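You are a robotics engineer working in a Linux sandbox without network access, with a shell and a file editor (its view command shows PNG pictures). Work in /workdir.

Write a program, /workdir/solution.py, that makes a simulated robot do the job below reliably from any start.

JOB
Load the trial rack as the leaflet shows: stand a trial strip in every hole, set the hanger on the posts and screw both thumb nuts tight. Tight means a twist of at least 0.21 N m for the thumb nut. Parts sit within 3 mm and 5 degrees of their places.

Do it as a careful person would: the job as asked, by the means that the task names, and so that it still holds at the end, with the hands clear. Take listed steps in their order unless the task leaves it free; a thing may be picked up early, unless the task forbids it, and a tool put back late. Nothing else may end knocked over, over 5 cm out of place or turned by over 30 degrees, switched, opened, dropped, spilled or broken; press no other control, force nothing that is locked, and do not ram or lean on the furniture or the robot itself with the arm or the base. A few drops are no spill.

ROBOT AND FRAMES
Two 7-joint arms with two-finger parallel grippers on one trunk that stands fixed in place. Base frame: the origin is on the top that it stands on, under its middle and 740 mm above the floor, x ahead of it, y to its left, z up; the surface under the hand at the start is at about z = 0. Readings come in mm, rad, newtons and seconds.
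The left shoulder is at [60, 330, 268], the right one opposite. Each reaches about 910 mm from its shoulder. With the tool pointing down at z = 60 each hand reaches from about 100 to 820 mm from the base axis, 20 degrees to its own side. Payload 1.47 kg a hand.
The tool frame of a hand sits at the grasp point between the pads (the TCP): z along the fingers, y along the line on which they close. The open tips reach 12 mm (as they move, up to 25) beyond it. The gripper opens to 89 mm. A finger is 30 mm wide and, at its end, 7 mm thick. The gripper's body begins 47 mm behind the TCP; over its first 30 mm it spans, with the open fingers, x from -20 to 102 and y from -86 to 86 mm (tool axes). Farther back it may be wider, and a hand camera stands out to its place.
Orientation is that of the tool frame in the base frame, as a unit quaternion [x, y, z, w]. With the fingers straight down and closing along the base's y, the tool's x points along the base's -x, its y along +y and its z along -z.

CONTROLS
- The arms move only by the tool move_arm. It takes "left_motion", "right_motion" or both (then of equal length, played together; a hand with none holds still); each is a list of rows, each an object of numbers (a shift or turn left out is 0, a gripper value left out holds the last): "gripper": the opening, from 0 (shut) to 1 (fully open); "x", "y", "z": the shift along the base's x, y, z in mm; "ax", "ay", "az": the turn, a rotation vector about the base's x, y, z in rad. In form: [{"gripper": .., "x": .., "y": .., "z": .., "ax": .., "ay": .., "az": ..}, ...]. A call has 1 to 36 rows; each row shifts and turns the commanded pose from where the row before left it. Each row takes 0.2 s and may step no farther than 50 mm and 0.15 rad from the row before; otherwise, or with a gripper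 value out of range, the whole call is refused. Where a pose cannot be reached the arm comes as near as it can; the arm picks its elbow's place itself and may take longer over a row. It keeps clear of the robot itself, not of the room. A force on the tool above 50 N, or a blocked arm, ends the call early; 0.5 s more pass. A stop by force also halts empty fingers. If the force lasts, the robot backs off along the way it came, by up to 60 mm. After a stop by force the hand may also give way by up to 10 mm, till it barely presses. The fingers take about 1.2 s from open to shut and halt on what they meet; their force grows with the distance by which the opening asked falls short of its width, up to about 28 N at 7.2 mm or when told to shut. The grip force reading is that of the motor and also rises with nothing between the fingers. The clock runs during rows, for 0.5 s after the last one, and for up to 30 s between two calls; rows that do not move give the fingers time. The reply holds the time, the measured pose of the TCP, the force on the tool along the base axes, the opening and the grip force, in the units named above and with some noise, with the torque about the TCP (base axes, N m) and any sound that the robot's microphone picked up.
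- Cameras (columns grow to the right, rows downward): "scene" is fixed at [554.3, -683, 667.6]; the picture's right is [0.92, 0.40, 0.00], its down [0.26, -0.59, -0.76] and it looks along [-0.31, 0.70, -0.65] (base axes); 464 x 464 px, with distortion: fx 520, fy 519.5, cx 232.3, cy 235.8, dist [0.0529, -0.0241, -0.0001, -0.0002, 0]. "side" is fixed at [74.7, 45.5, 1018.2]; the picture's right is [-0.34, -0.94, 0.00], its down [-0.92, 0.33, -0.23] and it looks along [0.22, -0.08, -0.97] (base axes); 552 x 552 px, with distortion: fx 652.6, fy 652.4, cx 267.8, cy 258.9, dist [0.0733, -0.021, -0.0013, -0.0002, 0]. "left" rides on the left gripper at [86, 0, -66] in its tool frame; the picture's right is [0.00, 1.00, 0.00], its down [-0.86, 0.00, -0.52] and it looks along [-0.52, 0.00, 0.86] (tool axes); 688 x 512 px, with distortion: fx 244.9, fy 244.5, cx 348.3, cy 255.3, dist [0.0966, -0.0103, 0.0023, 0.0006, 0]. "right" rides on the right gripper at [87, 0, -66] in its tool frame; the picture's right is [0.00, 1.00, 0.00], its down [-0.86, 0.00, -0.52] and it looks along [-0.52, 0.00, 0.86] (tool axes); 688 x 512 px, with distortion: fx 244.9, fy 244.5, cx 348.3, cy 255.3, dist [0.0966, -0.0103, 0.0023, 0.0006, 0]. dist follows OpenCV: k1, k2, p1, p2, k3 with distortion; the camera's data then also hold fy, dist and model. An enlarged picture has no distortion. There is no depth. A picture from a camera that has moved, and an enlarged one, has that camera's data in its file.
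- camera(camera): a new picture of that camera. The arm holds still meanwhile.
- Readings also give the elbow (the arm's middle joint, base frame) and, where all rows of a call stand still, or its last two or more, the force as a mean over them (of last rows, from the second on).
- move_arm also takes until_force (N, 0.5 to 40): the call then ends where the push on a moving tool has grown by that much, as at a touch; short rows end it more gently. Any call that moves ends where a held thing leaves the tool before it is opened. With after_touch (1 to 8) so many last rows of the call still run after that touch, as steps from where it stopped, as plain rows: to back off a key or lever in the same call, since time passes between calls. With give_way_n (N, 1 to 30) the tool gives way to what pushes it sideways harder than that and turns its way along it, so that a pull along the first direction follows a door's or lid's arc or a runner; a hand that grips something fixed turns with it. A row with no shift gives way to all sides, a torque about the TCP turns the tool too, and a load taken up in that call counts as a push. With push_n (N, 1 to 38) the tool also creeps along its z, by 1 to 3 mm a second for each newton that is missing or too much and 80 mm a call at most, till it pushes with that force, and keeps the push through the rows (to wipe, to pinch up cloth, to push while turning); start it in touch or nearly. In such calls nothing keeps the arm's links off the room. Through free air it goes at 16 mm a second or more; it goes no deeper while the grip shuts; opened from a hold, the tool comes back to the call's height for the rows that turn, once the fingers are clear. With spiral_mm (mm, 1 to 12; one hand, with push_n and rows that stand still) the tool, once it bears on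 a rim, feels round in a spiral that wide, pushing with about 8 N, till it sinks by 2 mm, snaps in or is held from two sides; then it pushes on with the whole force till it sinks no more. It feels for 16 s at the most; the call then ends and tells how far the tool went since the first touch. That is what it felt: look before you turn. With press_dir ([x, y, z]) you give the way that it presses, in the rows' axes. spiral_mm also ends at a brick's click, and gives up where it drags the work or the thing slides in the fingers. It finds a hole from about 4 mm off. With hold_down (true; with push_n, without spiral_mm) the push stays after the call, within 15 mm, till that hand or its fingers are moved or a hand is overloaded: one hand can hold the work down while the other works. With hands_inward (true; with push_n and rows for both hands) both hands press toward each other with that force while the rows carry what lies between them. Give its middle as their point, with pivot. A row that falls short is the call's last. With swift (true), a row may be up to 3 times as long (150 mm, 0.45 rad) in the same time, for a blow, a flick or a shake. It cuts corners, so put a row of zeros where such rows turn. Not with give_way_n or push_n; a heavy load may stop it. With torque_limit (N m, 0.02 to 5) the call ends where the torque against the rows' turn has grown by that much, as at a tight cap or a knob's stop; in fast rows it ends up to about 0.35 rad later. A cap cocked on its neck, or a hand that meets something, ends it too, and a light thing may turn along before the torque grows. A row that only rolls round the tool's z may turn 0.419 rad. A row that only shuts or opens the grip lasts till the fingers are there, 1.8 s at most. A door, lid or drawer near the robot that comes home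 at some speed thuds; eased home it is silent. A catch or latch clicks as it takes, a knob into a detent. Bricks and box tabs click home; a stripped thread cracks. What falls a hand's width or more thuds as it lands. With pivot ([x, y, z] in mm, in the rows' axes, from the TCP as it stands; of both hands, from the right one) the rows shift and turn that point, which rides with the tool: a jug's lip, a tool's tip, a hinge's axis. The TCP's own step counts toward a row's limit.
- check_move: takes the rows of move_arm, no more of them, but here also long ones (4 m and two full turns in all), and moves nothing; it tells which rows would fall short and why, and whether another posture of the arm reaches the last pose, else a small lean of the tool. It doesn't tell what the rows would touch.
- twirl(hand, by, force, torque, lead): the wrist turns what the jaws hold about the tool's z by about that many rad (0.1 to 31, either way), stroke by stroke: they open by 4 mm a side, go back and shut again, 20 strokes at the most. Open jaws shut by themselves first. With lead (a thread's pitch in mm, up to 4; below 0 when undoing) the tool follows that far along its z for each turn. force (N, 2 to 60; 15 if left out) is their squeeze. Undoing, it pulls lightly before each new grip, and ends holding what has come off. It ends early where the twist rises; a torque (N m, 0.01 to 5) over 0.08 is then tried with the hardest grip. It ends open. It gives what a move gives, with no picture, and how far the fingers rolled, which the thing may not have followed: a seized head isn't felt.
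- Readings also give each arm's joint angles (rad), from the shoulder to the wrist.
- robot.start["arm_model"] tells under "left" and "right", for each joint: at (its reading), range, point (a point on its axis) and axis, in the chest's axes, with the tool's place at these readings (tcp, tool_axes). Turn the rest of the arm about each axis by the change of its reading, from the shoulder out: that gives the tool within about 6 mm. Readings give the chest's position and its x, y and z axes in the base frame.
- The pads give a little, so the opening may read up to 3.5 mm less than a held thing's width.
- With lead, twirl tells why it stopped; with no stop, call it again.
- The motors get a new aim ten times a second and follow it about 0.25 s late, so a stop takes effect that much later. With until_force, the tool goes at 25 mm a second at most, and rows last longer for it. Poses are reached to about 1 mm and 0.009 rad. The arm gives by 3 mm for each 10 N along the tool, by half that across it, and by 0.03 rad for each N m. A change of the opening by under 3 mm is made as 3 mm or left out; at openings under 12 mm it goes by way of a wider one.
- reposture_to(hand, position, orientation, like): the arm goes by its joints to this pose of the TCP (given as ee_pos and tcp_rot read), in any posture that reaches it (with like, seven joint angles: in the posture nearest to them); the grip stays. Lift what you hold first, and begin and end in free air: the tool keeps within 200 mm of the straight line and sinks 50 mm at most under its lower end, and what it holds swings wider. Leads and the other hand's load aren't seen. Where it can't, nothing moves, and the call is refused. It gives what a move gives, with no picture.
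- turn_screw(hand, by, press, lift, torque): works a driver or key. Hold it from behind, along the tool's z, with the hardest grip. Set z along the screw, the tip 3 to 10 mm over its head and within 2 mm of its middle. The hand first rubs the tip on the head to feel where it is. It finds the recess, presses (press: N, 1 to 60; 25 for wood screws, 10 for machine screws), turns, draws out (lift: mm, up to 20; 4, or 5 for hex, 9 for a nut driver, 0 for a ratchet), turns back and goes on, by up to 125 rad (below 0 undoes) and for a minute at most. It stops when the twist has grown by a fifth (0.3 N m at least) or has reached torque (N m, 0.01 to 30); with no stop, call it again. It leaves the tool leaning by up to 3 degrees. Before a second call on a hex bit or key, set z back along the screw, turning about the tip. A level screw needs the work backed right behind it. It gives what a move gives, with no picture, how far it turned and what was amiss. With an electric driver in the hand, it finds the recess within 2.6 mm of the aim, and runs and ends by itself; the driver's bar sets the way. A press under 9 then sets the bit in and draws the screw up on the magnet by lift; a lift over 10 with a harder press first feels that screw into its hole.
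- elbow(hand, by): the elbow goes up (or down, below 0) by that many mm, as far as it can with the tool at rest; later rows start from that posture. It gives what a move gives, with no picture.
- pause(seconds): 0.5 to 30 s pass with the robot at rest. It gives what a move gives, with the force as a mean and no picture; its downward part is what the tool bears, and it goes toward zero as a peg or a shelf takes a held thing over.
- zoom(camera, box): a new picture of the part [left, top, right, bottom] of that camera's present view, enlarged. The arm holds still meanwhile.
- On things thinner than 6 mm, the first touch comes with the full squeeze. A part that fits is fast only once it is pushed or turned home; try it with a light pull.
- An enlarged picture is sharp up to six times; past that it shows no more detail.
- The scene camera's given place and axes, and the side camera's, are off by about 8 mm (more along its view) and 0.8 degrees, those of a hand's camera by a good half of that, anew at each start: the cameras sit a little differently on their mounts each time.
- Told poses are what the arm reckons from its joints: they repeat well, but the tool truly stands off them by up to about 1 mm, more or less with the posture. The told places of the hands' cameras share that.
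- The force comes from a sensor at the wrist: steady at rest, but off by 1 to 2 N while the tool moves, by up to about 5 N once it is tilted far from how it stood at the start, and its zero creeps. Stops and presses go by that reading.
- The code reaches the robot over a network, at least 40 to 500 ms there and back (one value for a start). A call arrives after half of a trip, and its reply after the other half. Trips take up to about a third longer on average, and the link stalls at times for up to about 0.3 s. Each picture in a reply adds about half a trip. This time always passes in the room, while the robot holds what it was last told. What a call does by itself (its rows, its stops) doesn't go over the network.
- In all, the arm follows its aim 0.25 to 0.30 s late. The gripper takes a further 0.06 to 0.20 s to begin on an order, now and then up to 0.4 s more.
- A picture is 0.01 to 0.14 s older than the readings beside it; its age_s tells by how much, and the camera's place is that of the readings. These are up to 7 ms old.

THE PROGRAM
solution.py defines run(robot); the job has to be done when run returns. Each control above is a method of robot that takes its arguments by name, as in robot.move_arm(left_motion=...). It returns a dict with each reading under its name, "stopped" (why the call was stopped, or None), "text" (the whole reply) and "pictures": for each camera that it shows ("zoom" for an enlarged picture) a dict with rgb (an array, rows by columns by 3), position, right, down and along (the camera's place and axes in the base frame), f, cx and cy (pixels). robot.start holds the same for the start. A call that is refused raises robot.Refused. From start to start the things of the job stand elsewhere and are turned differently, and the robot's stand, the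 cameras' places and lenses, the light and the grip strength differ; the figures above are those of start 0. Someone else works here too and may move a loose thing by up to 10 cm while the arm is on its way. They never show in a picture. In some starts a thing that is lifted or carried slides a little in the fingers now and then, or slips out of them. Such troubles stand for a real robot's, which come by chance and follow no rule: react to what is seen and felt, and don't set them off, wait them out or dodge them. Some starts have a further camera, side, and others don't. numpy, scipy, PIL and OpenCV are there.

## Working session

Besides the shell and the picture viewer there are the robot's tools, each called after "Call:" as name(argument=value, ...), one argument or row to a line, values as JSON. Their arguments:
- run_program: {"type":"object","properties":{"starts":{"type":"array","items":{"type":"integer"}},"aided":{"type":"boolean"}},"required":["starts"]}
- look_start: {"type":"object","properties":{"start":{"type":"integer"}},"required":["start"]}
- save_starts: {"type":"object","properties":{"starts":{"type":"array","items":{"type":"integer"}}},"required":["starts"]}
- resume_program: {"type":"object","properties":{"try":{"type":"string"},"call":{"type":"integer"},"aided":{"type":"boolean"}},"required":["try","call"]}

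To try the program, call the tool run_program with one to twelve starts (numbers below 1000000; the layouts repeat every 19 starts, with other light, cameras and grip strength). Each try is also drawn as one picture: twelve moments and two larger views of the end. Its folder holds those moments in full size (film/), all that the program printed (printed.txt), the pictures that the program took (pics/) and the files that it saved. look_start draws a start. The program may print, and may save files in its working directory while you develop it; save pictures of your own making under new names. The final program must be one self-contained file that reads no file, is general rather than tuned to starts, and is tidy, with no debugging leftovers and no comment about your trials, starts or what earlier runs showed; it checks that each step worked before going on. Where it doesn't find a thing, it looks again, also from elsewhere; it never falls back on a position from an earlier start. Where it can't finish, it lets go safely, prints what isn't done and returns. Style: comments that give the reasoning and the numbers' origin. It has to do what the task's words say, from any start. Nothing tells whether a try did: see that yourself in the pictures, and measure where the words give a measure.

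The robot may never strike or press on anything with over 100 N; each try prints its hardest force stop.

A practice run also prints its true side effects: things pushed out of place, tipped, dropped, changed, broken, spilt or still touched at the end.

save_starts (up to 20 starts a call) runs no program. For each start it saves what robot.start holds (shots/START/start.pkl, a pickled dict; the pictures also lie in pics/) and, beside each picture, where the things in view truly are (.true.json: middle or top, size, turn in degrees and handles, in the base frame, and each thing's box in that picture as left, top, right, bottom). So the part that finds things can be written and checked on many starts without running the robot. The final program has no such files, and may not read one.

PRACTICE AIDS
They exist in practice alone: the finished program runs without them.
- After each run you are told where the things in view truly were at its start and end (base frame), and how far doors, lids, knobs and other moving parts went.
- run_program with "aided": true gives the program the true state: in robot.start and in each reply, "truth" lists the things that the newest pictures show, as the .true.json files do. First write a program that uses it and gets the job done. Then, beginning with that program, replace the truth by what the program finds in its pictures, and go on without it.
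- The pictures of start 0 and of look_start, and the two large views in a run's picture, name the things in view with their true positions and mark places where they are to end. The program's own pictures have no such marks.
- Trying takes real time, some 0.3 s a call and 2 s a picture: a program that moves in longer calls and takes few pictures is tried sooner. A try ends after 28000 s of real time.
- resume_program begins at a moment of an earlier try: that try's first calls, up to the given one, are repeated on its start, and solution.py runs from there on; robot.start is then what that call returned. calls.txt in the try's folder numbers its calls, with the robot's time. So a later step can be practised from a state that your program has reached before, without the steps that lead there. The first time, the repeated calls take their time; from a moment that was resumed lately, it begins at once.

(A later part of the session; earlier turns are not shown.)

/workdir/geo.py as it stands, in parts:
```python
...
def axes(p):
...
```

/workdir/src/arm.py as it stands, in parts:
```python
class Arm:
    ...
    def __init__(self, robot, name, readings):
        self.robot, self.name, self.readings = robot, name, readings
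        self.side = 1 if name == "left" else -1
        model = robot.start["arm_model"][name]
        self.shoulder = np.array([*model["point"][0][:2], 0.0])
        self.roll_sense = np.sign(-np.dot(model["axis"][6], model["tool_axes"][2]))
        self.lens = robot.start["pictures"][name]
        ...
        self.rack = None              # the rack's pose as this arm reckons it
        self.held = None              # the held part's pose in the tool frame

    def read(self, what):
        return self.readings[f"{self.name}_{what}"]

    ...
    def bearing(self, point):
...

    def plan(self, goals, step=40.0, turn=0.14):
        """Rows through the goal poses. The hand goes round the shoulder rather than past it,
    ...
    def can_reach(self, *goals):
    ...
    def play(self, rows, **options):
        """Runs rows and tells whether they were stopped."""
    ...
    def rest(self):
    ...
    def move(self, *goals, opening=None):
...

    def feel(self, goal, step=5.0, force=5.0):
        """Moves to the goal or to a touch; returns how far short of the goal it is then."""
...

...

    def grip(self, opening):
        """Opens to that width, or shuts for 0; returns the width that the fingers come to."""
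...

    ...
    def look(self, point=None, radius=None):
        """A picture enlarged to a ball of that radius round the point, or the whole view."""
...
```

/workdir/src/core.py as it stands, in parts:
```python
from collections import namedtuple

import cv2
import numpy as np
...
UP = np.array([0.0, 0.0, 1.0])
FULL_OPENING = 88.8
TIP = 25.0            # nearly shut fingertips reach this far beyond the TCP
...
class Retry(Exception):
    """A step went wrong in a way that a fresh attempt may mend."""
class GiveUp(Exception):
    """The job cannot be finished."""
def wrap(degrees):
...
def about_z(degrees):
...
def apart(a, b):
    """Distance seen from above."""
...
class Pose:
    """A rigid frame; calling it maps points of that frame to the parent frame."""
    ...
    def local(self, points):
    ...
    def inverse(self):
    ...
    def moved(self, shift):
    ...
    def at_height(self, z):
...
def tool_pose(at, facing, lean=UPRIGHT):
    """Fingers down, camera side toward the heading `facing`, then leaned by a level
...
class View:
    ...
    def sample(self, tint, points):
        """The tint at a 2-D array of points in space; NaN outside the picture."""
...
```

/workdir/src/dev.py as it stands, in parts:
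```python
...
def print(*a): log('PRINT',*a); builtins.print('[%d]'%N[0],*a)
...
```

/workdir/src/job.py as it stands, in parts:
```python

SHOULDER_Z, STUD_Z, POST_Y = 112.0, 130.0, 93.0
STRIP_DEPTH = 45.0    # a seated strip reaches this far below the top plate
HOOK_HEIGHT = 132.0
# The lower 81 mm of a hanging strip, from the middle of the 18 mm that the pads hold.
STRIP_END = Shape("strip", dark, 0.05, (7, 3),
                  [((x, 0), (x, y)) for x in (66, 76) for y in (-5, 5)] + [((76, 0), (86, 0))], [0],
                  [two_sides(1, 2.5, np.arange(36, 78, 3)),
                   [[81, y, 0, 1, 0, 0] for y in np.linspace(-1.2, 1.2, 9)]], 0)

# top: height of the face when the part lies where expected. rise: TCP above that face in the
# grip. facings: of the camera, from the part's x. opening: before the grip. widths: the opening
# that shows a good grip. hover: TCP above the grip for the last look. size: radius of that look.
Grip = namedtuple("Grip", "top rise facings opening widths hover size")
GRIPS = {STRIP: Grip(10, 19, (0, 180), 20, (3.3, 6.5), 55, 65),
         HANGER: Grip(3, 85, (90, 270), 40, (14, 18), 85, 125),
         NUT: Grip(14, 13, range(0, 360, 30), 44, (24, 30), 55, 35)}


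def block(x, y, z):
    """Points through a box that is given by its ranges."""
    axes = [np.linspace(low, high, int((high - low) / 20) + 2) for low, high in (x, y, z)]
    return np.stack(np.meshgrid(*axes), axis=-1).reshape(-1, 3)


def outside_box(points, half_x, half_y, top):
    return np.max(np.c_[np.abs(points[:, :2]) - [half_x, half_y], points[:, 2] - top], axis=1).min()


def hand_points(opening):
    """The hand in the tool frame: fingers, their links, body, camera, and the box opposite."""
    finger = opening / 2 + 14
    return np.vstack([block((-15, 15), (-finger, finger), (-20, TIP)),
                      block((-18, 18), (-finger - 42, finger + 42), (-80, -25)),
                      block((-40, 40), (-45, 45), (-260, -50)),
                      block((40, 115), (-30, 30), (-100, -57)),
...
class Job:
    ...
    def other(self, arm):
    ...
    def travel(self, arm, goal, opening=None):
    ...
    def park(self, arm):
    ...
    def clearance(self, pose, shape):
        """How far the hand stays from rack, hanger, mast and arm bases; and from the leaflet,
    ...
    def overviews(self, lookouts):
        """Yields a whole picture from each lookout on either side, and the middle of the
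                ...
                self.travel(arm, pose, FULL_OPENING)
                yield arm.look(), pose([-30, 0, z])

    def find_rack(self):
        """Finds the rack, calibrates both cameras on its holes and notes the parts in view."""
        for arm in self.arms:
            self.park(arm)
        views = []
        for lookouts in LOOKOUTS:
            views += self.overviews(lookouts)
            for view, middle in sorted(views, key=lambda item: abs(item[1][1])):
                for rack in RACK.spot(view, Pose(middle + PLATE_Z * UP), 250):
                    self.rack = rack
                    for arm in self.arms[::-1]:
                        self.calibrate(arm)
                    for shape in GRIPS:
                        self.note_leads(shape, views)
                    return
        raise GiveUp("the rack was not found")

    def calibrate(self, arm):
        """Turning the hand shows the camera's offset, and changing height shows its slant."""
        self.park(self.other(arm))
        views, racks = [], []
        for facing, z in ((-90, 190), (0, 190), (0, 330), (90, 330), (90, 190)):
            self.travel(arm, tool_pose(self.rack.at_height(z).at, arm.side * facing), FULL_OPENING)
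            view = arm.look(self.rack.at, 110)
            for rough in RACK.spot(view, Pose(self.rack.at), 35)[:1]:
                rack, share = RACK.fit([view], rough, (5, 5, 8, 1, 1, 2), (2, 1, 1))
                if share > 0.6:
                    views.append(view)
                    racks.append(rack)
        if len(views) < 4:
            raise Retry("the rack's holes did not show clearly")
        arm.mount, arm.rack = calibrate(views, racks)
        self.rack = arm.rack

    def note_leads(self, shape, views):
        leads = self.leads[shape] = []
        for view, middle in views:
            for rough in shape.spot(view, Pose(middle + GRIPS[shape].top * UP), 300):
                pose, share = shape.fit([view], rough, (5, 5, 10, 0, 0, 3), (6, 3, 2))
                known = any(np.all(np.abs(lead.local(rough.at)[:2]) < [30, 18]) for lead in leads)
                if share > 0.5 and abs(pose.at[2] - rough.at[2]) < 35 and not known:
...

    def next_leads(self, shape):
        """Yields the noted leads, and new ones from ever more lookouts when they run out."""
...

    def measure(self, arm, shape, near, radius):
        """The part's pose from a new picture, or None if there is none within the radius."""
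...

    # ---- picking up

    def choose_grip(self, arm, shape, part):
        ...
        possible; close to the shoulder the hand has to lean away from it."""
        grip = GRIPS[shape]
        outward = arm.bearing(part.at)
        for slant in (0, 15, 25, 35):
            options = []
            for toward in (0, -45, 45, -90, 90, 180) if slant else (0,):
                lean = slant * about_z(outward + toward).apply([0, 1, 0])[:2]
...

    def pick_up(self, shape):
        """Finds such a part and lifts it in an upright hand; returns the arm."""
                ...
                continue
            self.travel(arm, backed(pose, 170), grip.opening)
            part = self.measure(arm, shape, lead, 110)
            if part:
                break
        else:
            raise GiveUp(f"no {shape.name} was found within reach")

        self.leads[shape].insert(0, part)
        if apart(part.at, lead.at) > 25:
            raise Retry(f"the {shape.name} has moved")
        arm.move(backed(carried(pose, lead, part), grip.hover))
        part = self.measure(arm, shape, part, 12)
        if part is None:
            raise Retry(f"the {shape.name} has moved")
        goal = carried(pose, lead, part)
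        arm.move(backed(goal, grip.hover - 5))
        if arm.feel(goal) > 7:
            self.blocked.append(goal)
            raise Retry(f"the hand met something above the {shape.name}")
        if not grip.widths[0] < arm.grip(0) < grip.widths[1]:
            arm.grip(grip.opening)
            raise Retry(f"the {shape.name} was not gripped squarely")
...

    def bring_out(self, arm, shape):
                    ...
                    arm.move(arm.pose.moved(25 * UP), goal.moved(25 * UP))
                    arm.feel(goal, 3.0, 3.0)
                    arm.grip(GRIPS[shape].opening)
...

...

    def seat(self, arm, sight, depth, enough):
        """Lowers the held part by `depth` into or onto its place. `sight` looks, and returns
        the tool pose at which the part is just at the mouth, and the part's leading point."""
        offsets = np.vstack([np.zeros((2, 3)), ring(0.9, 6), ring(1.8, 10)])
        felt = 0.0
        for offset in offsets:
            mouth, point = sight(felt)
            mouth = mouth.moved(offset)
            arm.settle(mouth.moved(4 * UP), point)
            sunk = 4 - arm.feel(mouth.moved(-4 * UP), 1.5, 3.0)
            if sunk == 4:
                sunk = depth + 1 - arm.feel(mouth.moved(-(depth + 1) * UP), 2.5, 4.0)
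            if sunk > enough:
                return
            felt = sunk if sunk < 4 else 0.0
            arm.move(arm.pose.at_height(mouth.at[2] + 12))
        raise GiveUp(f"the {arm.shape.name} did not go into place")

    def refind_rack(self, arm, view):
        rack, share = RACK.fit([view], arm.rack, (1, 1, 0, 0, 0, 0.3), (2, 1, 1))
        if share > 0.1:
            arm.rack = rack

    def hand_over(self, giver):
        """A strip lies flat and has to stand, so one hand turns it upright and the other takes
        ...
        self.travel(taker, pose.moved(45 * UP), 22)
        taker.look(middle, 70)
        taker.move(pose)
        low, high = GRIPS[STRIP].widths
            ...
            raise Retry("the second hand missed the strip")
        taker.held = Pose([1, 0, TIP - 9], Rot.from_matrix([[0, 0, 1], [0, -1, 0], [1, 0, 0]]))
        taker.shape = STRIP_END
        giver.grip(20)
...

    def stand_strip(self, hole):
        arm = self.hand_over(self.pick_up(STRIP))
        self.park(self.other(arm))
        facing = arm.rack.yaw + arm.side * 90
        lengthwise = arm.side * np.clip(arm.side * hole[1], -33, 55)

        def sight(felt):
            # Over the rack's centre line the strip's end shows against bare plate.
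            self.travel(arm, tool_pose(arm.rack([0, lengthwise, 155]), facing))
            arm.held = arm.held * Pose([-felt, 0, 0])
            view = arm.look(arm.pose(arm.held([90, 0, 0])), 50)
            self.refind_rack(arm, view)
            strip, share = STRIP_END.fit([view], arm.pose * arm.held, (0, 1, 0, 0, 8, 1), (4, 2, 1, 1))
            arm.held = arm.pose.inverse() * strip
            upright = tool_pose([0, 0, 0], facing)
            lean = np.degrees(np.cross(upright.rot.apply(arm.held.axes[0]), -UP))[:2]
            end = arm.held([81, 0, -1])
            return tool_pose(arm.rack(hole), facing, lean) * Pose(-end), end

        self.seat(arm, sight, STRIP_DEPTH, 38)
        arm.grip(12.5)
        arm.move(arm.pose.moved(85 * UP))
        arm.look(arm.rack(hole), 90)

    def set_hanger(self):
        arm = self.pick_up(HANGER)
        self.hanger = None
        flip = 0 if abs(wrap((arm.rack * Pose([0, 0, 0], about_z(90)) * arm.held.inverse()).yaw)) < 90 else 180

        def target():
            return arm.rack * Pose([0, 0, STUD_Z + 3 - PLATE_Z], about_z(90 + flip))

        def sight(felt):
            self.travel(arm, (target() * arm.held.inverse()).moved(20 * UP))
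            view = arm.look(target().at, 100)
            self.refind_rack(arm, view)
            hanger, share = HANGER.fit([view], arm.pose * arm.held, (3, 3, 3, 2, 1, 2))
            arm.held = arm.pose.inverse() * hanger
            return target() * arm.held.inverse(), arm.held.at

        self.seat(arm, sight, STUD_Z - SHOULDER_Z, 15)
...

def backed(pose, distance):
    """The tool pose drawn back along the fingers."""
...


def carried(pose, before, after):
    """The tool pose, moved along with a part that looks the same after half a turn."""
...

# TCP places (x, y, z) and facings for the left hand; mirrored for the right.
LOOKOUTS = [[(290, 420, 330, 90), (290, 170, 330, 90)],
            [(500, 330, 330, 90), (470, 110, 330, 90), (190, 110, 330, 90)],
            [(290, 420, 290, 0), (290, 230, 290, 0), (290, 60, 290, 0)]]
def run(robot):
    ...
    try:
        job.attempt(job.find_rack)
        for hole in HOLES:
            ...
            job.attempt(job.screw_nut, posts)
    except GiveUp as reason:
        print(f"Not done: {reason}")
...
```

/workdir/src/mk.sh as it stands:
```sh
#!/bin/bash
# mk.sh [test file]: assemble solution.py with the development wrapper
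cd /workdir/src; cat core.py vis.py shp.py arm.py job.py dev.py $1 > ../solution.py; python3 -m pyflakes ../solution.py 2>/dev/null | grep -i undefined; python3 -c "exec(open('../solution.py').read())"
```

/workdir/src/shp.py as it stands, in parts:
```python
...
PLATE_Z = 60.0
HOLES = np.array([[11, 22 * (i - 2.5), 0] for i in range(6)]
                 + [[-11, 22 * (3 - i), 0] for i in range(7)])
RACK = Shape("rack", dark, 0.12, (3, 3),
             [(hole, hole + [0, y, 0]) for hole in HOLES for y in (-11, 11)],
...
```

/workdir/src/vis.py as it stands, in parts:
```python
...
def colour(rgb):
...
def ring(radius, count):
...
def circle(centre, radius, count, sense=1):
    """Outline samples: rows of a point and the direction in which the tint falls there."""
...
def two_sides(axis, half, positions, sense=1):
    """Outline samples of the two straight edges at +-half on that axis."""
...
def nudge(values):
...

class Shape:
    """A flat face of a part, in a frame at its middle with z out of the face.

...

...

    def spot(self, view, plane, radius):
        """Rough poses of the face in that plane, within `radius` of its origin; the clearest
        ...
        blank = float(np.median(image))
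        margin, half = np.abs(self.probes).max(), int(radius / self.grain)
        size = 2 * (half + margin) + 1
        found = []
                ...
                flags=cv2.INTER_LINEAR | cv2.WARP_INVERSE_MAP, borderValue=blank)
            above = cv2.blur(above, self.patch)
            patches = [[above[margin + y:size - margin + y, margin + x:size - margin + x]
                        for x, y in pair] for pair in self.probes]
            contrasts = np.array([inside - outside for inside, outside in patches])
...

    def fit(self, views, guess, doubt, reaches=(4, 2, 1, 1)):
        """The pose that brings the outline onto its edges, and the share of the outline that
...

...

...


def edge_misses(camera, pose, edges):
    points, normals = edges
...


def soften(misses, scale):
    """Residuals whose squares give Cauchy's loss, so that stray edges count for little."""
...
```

View /workdir/v/m1.png

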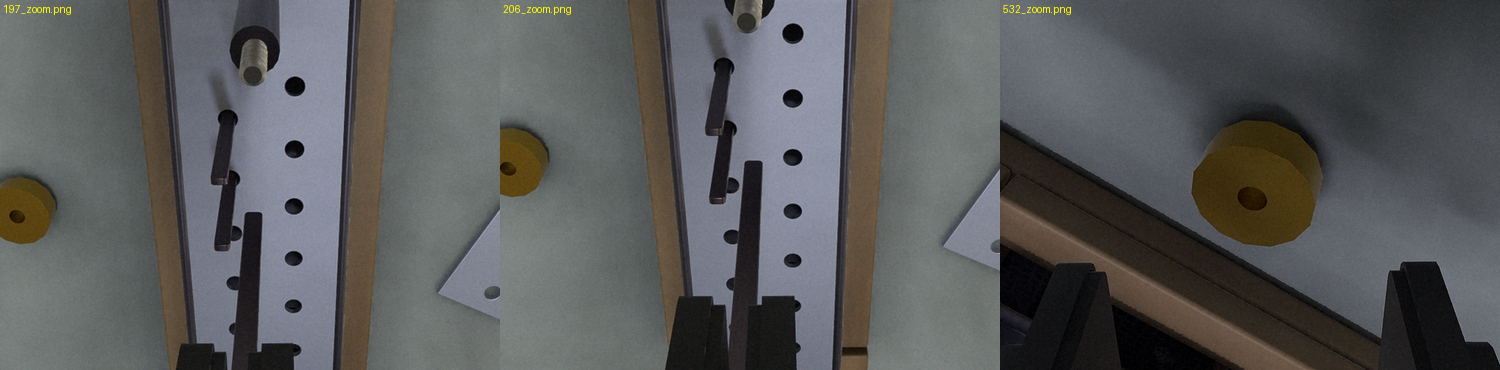

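```bash
cd /workdir/src && cat > ed.py <<'E'
def sub(f,old,new):
    s=open(f).read(); assert s.count(old)==1,(f,s.count(old),old[:60]); open(f,'w').write(s.replace(old,new))
def between(f,a,b,new):
    s=open(f).read(); i=s.index(a); j=s.index(b,i+1) if b else len(s); open(f,'w').write(s[:i]+new+s[j:])
E
python3 - <<'E'
from ed import *
between('vis.py','class Shape:','    def spot(','''@dataclass(eq=False)
class Shape:
    """A flat face of a part, in a frame at its middle with z out of the face."""

    name: str
    outline: np.ndarray
    reaches: tuple           # how far the successive rounds of a fit look for an edge
    slack: tuple = (0, 0)    # how far the outline is slid about before those rounds
    thickness: float = 0.0
    tint: object = None
    probes: list = ()        # pairs of patches: the first has more of the tint than the second,
    contrast: float = 0.0    # by this much at least
    patch: tuple = (3, 3)
    turns: tuple = (0,)      # at which the probes are tried
    grain: float = 1.0       # step of that search

''')
sub('vis.py','''        margin, half = np.abs(self.probes).max(), int(radius / self.grain)
''','''        probes = np.round(np.array(self.probes)[..., :2] / self.grain).astype(int)
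        margin, half = np.abs(probes).max(), int(radius / self.grain)
''')
sub('vis.py','cv2.blur(above, self.patch)','cv2.blur(above, [int(side / self.grain) // 2 * 2 + 1 for side in self.patch])')
sub('vis.py','for pair in self.probes]','for pair in probes]')
between('vis.py','    def fit(','def edge_misses','''    def slide(self, view, pose):
        """The pose, shifted in its plane to where the outline meets the most steps in colour."""
        grid = np.meshgrid(*(np.arange(-slack, slack + 0.1, 0.5) for slack in self.slack), 0)
        shifts = np.stack(grid, axis=-1).reshape(-1, 1, 3)
        points, falls = shifts + self.outline[:, :3], 0.7 * self.outline[:, 3:]
        steps = view.sample(colour, pose(points + falls)) - view.sample(colour, pose(points - falls))
        scores = np.nansum(np.sqrt(np.linalg.norm(steps, axis=2)), axis=1)
        return pose * Pose(shifts[scores.argmax(), 0])

    def fit(self, view, guess, doubt):
        """The pose that brings the outline onto its edges, and the share of the outline that
        then lies within 0.6 mm of one. `doubt` tells how far off the guess may be, along (mm)
        and about (degrees) its own axes."""
        def pose(step):
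            return guess * nudge((scaled + step) * doubt)

        def residuals(step):
            misses = edge_misses(view.pose, pose(step), edges)
            return np.r_[soften(misses, reach / 4), 0.3 * (scaled + step)]

        guess, scaled = self.slide(view, guess), np.zeros(6)
        for reach in self.reaches:
            edges = self.edges(view, pose(0), reach)
            scaled = scaled + least_squares(residuals, np.zeros(6)).x
        close = np.abs(edge_misses(view.pose, pose(0), edges)) < 0.6
        return pose(0), close.sum() / len(self.outline)


''')
between('shp.py','RACK = Shape','def calibrate','''SHOULDER_Z, STUD_Z, POST_Y = 112.0, 130.0, 93.0
STRIP_DEPTH = 45.0  # a seated strip reaches this far below the top plate
HOOK_HEIGHT = 129.0  # above the hanger's plate

# The least contrasts are about a third to a half of what the parts show.
RACK = Shape(
    "rack", np.vstack([circle(hole, 3.2, 16) for hole in HOLES]), (2, 1, 1),
    tint=dark, contrast=0.12, turns=np.arange(-30, 30, 1.5),
    probes=[(hole, hole + [0, y, 0]) for hole in HOLES for y in (-11, 11)])
STRIP = Shape(
    "strip", np.vstack([two_sides(1, 2.5, np.arange(-40, 41, 4)),
                        two_sides(0, 45, np.linspace(-1.2, 1.2, 7))]), (6, 3, 2),
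    thickness=2, tint=purple, contrast=0.035, patch=(21, 3), turns=np.arange(0, 180, 3),
    probes=[((x, 0), (x, y)) for x in (-34, -11, 11, 34) for y in (-7, 7)]
    + [((34, 0), (57, 0)), ((-34, 0), (-57, 0))])
HANGER = Shape(
    "hanger", np.vstack([two_sides(1, 24, np.arange(-100, 101, 8)),
                         two_sides(0, 105, np.arange(-20, 21, 4)),
                         circle([POST_Y, 0, 0], 3.75, 16, -1),
                         circle([-POST_Y, 0, 0], 3.75, 16, -1)]), (6, 2, 1, 1),
    thickness=3, tint=blue, contrast=0.05, patch=(30, 10), turns=np.arange(0, 180, 3), grain=2,
    probes=[((x, y), outside) for x in (-87, 87) for y in (-16, 16)
            for outside in ((x, 2 * y), (1.4 * x, y))])
NUT = Shape(
    "nut", np.vstack([circle(0, 13.8, 36), circle(0, 3.2, 16, -1)]), (1, 1), slack=(7, 7),
    tint=yellow, contrast=0.35, patch=(5, 5), probes=list(zip(ring(10, 8), ring(22, 8))))
# A hanging strip, in a frame at the middle of the 18 mm that the pads hold.
HANGING = Shape(
    "strip", np.vstack([two_sides(1, 2.5, np.arange(60, 80, 2)),
                        [[81, y, 0, 1, 0, 0] for y in np.linspace(-1.2, 1.2, 10)]]), (1, 1),
    slack=(25, 4))


''')
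between('arm.py','    def feel(','    def grip(','''    def feel(self, goal):
        """Moves along the fingers to the goal or to a touch; returns by how much it fell short."""
        touched = self.play(self.plan([goal], step=5.0), until_force=5.0)
        return -goal.local(self.pose.at)[2] if touched else 0.0

    def sink(self, z, step):
        """Lowers the TCP gently to that height; tells whether a touch came first."""
        count = max(1, int(np.ceil((self.pose.at[2] - z) / step)))
        return self.play([{"z": -step}] * count, until_force=3.0)

    def settle(self, point, place):
        """Brings a point of the tool over the place, sinking 1 mm with each correction to keep
        the joints' slack on one side. The arm takes its aims in whole millimetres and half
        degrees, so a step or two of lean makes up what a shift cannot."""
        leans = np.radians([[0], [0.5], [-0.5], [1], [-1]])
        for _ in range(3):
            self.rest()
            miss = (place - self.pose(point))[:2]
            if np.abs(miss).max() < 0.3:
                break
            shifts = miss - leans * point[2]
            best = np.argmin(np.abs(shifts - shifts.round()).clip(0.2) + np.abs(leans), axis=0)
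            (x, y), (lean_x, lean_y) = shifts[best, [0, 1]].round(), leans[best, 0]
            self.play([{"x": x, "y": y, "z": -1.0, "ax": lean_y, "ay": -lean_x}])

''')
sub('arm.py',"        self.held = None              # the held part's pose in the tool frame\n","""        self.held = None              # the held part's pose in the tool frame
        self.shape = None             # what it is
""")
sub('core.py',"from collections import namedtuple\n","from collections import namedtuple\nfrom dataclasses import dataclass\n")
between('job.py','SHOULDER_Z, STUD_Z','# top: height','')
sub('job.py','yield arm.look(), pose([-30, 0, z])','yield arm, arm.look(), pose([-30, 0, z])')
between('job.py','    def find_rack(','    def next_leads(','''    def find_rack(self):
        """Finds the rack, calibrates both cameras on its holes and notes the parts in view."""
        for arm in self.arms:
            self.park(arm)
        views = []
        for lookouts in LOOKOUTS:
            views = list(self.overviews(lookouts))[::-1] + views
            for _, view, middle in views:
                for self.rack in RACK.spot(view, Pose(middle + PLATE_Z * UP), 250):
                    for arm in self.arms[::-1]:
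                        self.calibrate(arm)
                    for shape in GRIPS:
                        self.note_leads(shape, views)
                    return
        raise GiveUp("the rack was not found")

    def calibrate(self, arm):
        """Turning the hand shows the camera's offset; moving it about shows its slant."""
        self.park(self.other(arm))
        views, racks = [], []
        for facing, y, z in ((-90, 0, 190), (0, -70, 190), (0, 70, 190), (0, 0, 330),
                             (90, 0, 330), (90, -20, 190)):
            above = self.rack([0, arm.side * y, z - PLATE_Z])
            self.travel(arm, tool_pose(above, arm.side * facing), FULL_OPENING)
            view = arm.look(self.rack.at, 100)
            for rough in RACK.spot(view, Pose(self.rack.at), 35)[:1]:
                rack, share = RACK.fit(view, rough, (5, 5, 8, 1, 1, 2))
                if share > 0.6:
                    views.append(view)
                    racks.append(rack)
        if len(views) < 4:
            raise Retry("the rack's holes did not show clearly")
        arm.mount, arm.rack = calibrate(views, racks)
        self.rack = arm.rack

    def refind_rack(self, arm, view):
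        """The rack has some play in its nest."""
        rack, share = RACK.fit(view, arm.rack, (1, 1, 0, 0, 0, 0.3))
        if share > 0.15:
            arm.rack = rack

    def note_leads(self, shape, views):
        leads = self.leads[shape] = []
        for arm, view, middle in views:
            view.pose = view.told * arm.mount
            for rough in shape.spot(view, Pose(middle + GRIPS[shape].top * UP), 330):
                known = any(np.all(np.abs(lead.local(rough.at)[:2]) < [25, 14]) for lead in leads)
                if apart(rough.at, self.rack.at) < KIT_RADIUS and not known:
                    leads.append(rough)
        if shape is STRIP:  # tray by tray, freeing the far end first
            leads.sort(key=lambda lead: (lead.at[1] > 0, -lead.at[0]))
        else:
            leads.sort(key=lambda lead: apart(lead.at, self.rack.at))
        if shape is HANGER and leads:
            self.hanger = leads[0]

''')
between('job.py','    def measure(','    # ---- picking up','''    def find_near(self, arm, shape, lead):
        """The exact pose of the part nearest to the lead, from a new picture, or None."""
        view = arm.look(lead.at, GRIPS[shape].size + 60)
        found = shape.spot(view, Pose(lead.at), 120)
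        for rough in sorted(found, key=lambda pose: apart(pose.at, lead.at)):
            pose, share = shape.fit(view, rough, (5, 5, 10, 0, 0, 3))
            if share > 0.65:
                return pose
        return None

    def find_hook(self, arm, hanger):
        """The hanger's pose with y toward the hook's open side. Seen along the plate, the
        black wire passes 10 mm beside the stem on one side, and on the other is the gap."""
        for end in sorted((140, -140), key=lambda x: apart(hanger([x, 0, 0]), (300, 0))):
            for turn in (0, 60, -60, 120, -120):
                camera = hanger([end, 0, 290])
                pose = tool_pose(camera, arm.bearing(camera) + turn) * Pose(-arm.camera_in_tool.at)
                if self.clearance(pose, HANGER)[0] > 25 and arm.can_reach(pose):
                    back = arm.pose
                    arm.move(pose)
                    view = arm.look(hanger(92 * UP), 40)
                    arm.move(back)
                    probes = [[(0, side * y, z) for y, z in ((8, 90), (10, 92), (11, 93))]
                              for side in (1, -1)]
                    gap, wire = view.sample(dark, hanger(probes)).mean(axis=1)
                    return hanger * Pose([0, 0, 0], about_z(180 if gap > wire else 0))
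        return hanger

''')
between('job.py','            self.travel(arm, backed(pose, 170), grip.opening)','        if arm.feel(goal) > 7','''            self.travel(arm, backed(pose, 170), grip.opening)
            part = self.find_near(arm, shape, lead)
            if part:
                break
        else:
            raise GiveUp(f"no {shape.name} was found within reach")

        self.leads[shape].insert(0, part)
        if apart(part.at, lead.at) > 20 or abs(wrap(2 * (part.yaw - lead.yaw))) > 30:
            raise Retry(f"the {shape.name} is not where it was seen")
        if shape is HANGER:
            part = self.hanger = self.find_hook(arm, part)
        arm.move(backed(carried(pose, lead, part), grip.hover))
        part, share = shape.fit(arm.look(part.at, grip.size), part, (3, 3, 3, 0, 0, 2))
        if share < 0.6:
            raise Retry(f"the {shape.name} has moved")
        if shape is not STRIP and abs(part.at[2] - grip.top) < 2:  # it stands on the table
            part = part.at_height(grip.top)
        goal = carried(pose, lead, part)
        arm.move(backed(goal, grip.hover - 5))
''')
sub('job.py','''        grip = GRIPS[shape]
        for lead in self.next_leads(shape):''','''        grip = GRIPS[shape]
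        for arm in self.arms:
            if arm.held:
                return arm
        for lead in self.next_leads(shape):''')
sub('job.py','arm.feel(goal, 3.0, 3.0)','arm.sink(goal.at[2], 2)')
between('job.py','    def seat(','    def hand_over(','''    def seat(self, arm, sight, depth, enough):
        """Lowers the held part into or onto its place, by `depth` or `enough` at least.

        `sight` takes how much higher than expected the last touch came, looks, and returns the
        tool pose that puts the part just at the mouth, and the part's leading point in the tool.
        After a miss the hand lifts off and tries a little to the side."""
        early = 0.0
        offsets = np.vstack([np.zeros((2, 3)), ring(0.9, 6), ring(1.8, 10)])
        for number, offset in enumerate(offsets):
            if number % 4 == 0 or abs(early) > 0.7:
                mouth, point = sight(early)
            arm.move(mouth.moved(offset + 7 * UP))
            arm.settle(point, mouth(point) + offset)
            level = mouth.at[2]
            if not arm.sink(level - 4, 1):
                arm.sink(level - depth - 1, 2)
            sunk = level - arm.pose.at[2]
            if sunk > enough:
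                return
            early = -sunk if sunk < 4 else 0.0
            arm.move(arm.pose.at_height(level + 10))
        raise GiveUp(f"the {arm.shape.name} did not go into place")

''')
sub('job.py','taker.shape = STRIP_END','taker.shape = HANGING')
sub('job.py','        taker.look(middle, 70)\n','')
between('job.py','    def stand_strip(','def backed(','''    def stand_strip(self, hole):
        arm = self.pick_up(STRIP)
        if arm.shape is STRIP:
            arm = self.hand_over(arm)
        self.park(self.other(arm))
        facing = arm.rack.yaw + arm.side * 90

        def sight(early):
            # Over the rack's centre line the strip's end shows against bare plate.
            camera = (arm.camera_in_tool * arm.mount).at
            backdrop = arm.rack([0, arm.side * np.clip(arm.side * hole[1] - 28, -45, 30), 0])
            end = arm.held([81, 0, 0])
            self.travel(arm, tool_pose(backdrop, facing) * Pose(-end - (end - camera) / 3))
            view = arm.look(arm.pose(end + [15, 0, 0]), 50)
            self.refind_rack(arm, view)
            seen, share = HANGING.fit(view, arm.pose * arm.held, (2, 2, 0, 0, 0, 0))
            if share < 0.75:
                raise Retry("the strip's end did not show clearly")
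            # The picture gives the line of sight to the end, and the length its place on it.
            ray = arm.pose.local(seen([81, 0, 0])) - camera
            end = camera + ray * (end[2] + early - camera[2]) / ray[2]
            tilt = np.degrees(np.arctan2(end[0] - 1, end[2] - TIP + 9))
            tilt -= np.clip(tilt, -1.5, 1.5)  # that much may be the handover's sideways error
            arm.held = hanging(end, tilt)
            end = arm.held([81, 0, -1])
            upright = Pose([0, 0, 0], Rot.from_euler("y", -tilt, degrees=True))
            return tool_pose(arm.rack(hole), facing) * upright * Pose(-end), end

        self.seat(arm, sight, STRIP_DEPTH, 38)
        arm.grip(12.5)
        arm.move(arm.pose.at_height(200))

    def strip_stands(self, hole):
        arm = self.nearest_arm()
        self.travel(arm, tool_pose(arm.rack(hole + 140 * UP), arm.rack.yaw + arm.side * 90))
        view = arm.look(arm.rack(hole), 60)
        probes = hole + np.array([[(x, 0, z) for z in range(14, 30)] for x in (0, -5.5, 5.5)])
        middle, *sides = view.sample(colour, arm.rack(probes)).mean(axis=1)
        return np.linalg.norm(middle - sides, axis=1).min() > 0.2

    def nearest_arm(self):
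        arm = min(self.arms, key=lambda arm: apart(arm.pose.at, self.rack.at))
        self.park(self.other(arm))
        return arm

    def set_hanger(self):
        arm = self.pick_up(HANGER)
        self.hanger = None

        def sight(_):
            self.travel(arm, hanger_place(arm.rack, STUD_Z + 20) * arm.held.inverse())
            view = arm.look(arm.pose(arm.held.at), 100)
            self.refind_rack(arm, view)
            hanger, share = HANGER.fit(view, arm.pose * arm.held, (3, 3, 3, 1, 1, 2))
            if share < 0.45:
                raise Retry("the hanger did not show clearly in the hand")
            arm.held = arm.pose.inverse() * hanger
            return hanger_place(arm.rack, STUD_Z) * arm.held.inverse(), arm.held.at

        self.seat(arm, sight, STUD_Z - SHOULDER_Z, 15)
        self.hanger = hanger_place(arm.rack, SHOULDER_Z)
        arm.grip(36)

    def hanger_sits(self):
        arm = self.nearest_arm()
        place = self.hanger = hanger_place(arm.rack, SHOULDER_Z)
        facing = arm.rack.yaw + (0 if abs(arm.pose.yaw) < 90 else 180)
        self.travel(arm, tool_pose(place(180 * UP), facing) * Pose([50, 0, 0]))
        view = arm.look(place.at - 20 * UP, 100)
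        self.refind_rack(arm, view)
        seen, share = HANGER.fit(view, place, (2, 2, 3, 0, 2, 1))
        return share > 0.45 and np.linalg.norm(seen.at - place.at) < 3

    def screw_nut(self, end):
        arm = self.pick_up(NUT)
        stud = arm.rack([0, end * POST_Y, STUD_Z - PLATE_Z])

        # The camera must not swing through the hook, nor the wrist through its stop.
        outward = arm.bearing(stud)
        hook = wrap(arm.rack.yaw - end * 90 - outward)
        arcs = outward + np.array([(155, hook + 50), (hook - 50, -155)])
        first, last = max(arcs, key=lambda arc: arc[0] - arc[1])

        def sight(early):
            self.travel(arm, tool_pose(stud + 45 * UP, first))
            guess = arm.pose * arm.held * Pose([0, 0, early])
            nut, share = NUT.fit(arm.look(guess.at, 40), guess, (2, 2, 0, 0, 0, 0))
            if share < 0.5:
                raise Retry("the nut did not show clearly in the hand")
            arm.held = arm.pose.inverse() * nut
            bore = arm.held([0, 0, -14])
            return tool_pose(stud, first) * Pose(-bore), bore

        self.seat(arm, sight, 9, 6)
        arm.grip(37)
        arm.move(tool_pose(stud + 15 * UP, first))
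        arm.settle([0, 0, TIP], stud)
        for _ in range(int(10 * 360 / (first - last))):
            arm.grip(0)
            snug = arm.turn(last - first, 0.15, torque_limit=0.1)
            arm.grip(37)
            arm.turn((first - arm.pose.yaw + 20) % 360 - 20, 0.4)
            if snug:
                break
        zero = arm.read("wrist_torque")[2]
        arm.grip(0)
        for _ in range(20):
            arm.turn(-4, 0.03)
            if arm.read("wrist_torque")[2] - zero > 0.35:
                break
        arm.grip(37)

    def nut_sits(self, end):
        arm = self.nearest_arm()
        place = Pose(arm.rack([0, end * POST_Y, SHOULDER_Z + 17 - PLATE_Z]))
        near = apart(arm.pose.at, place.at) < 5
        self.travel(arm, tool_pose(place.at + 90 * UP, arm.pose.yaw if near else 0))
        seen, share = NUT.fit(arm.look(place.at, 35), place, (2, 2, 3, 0, 0, 0))
        return share > 0.6 and np.linalg.norm(seen.at - place.at) < 3

    def attempt(self, step, done, *arguments):
        for _ in range(6):
            try:
                step(*arguments)
            except Retry as trouble:
                print(f"Trying again: {trouble}.")
            if not any(arm.held for arm in self.arms) and done(*arguments):
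                return
        raise GiveUp("it failed again and again")


def hanging(end, tilt):
    """Tool-frame pose of a strip that hangs with its end there, tilted toward the camera."""
    straight = Rot.from_matrix([[0, 0, 1], [0, -1, 0], [1, 0, 0]])
    return Pose(end, Rot.from_euler("y", tilt, degrees=True) * straight) * Pose([-81, 0, 0])


def hanger_place(rack, z):
    """The hanger over the posts, its underside at that height and its hook open to the
    side of the seven strips."""
    return rack * Pose([0, 0, z + HANGER.thickness - PLATE_Z], about_z(90))


''')
sub('job.py','taker.held = Pose([1, 0, TIP - 9], Rot.from_matrix([[0, 0, 1], [0, -1, 0], [1, 0, 0]]))','taker.held = hanging([1, 0, TIP + 72], 0)')
sub('job.py','# TCP places (x','KIT_RADIUS = 470.0\n# TCP places (x')
between('job.py','        job.attempt(job.find_rack)','    except GiveUp','''        job.attempt(job.find_rack, lambda: all(arm.rack for arm in job.arms))
        for hole in HOLES:
            job.attempt(job.stand_strip, job.strip_stands, hole)
        job.attempt(job.set_hanger, job.hanger_sits)
        for end in (1, -1):
            job.attempt(job.screw_nut, job.nut_sits, end)
''')
E
./mk.sh
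```

```text
(no output)
```

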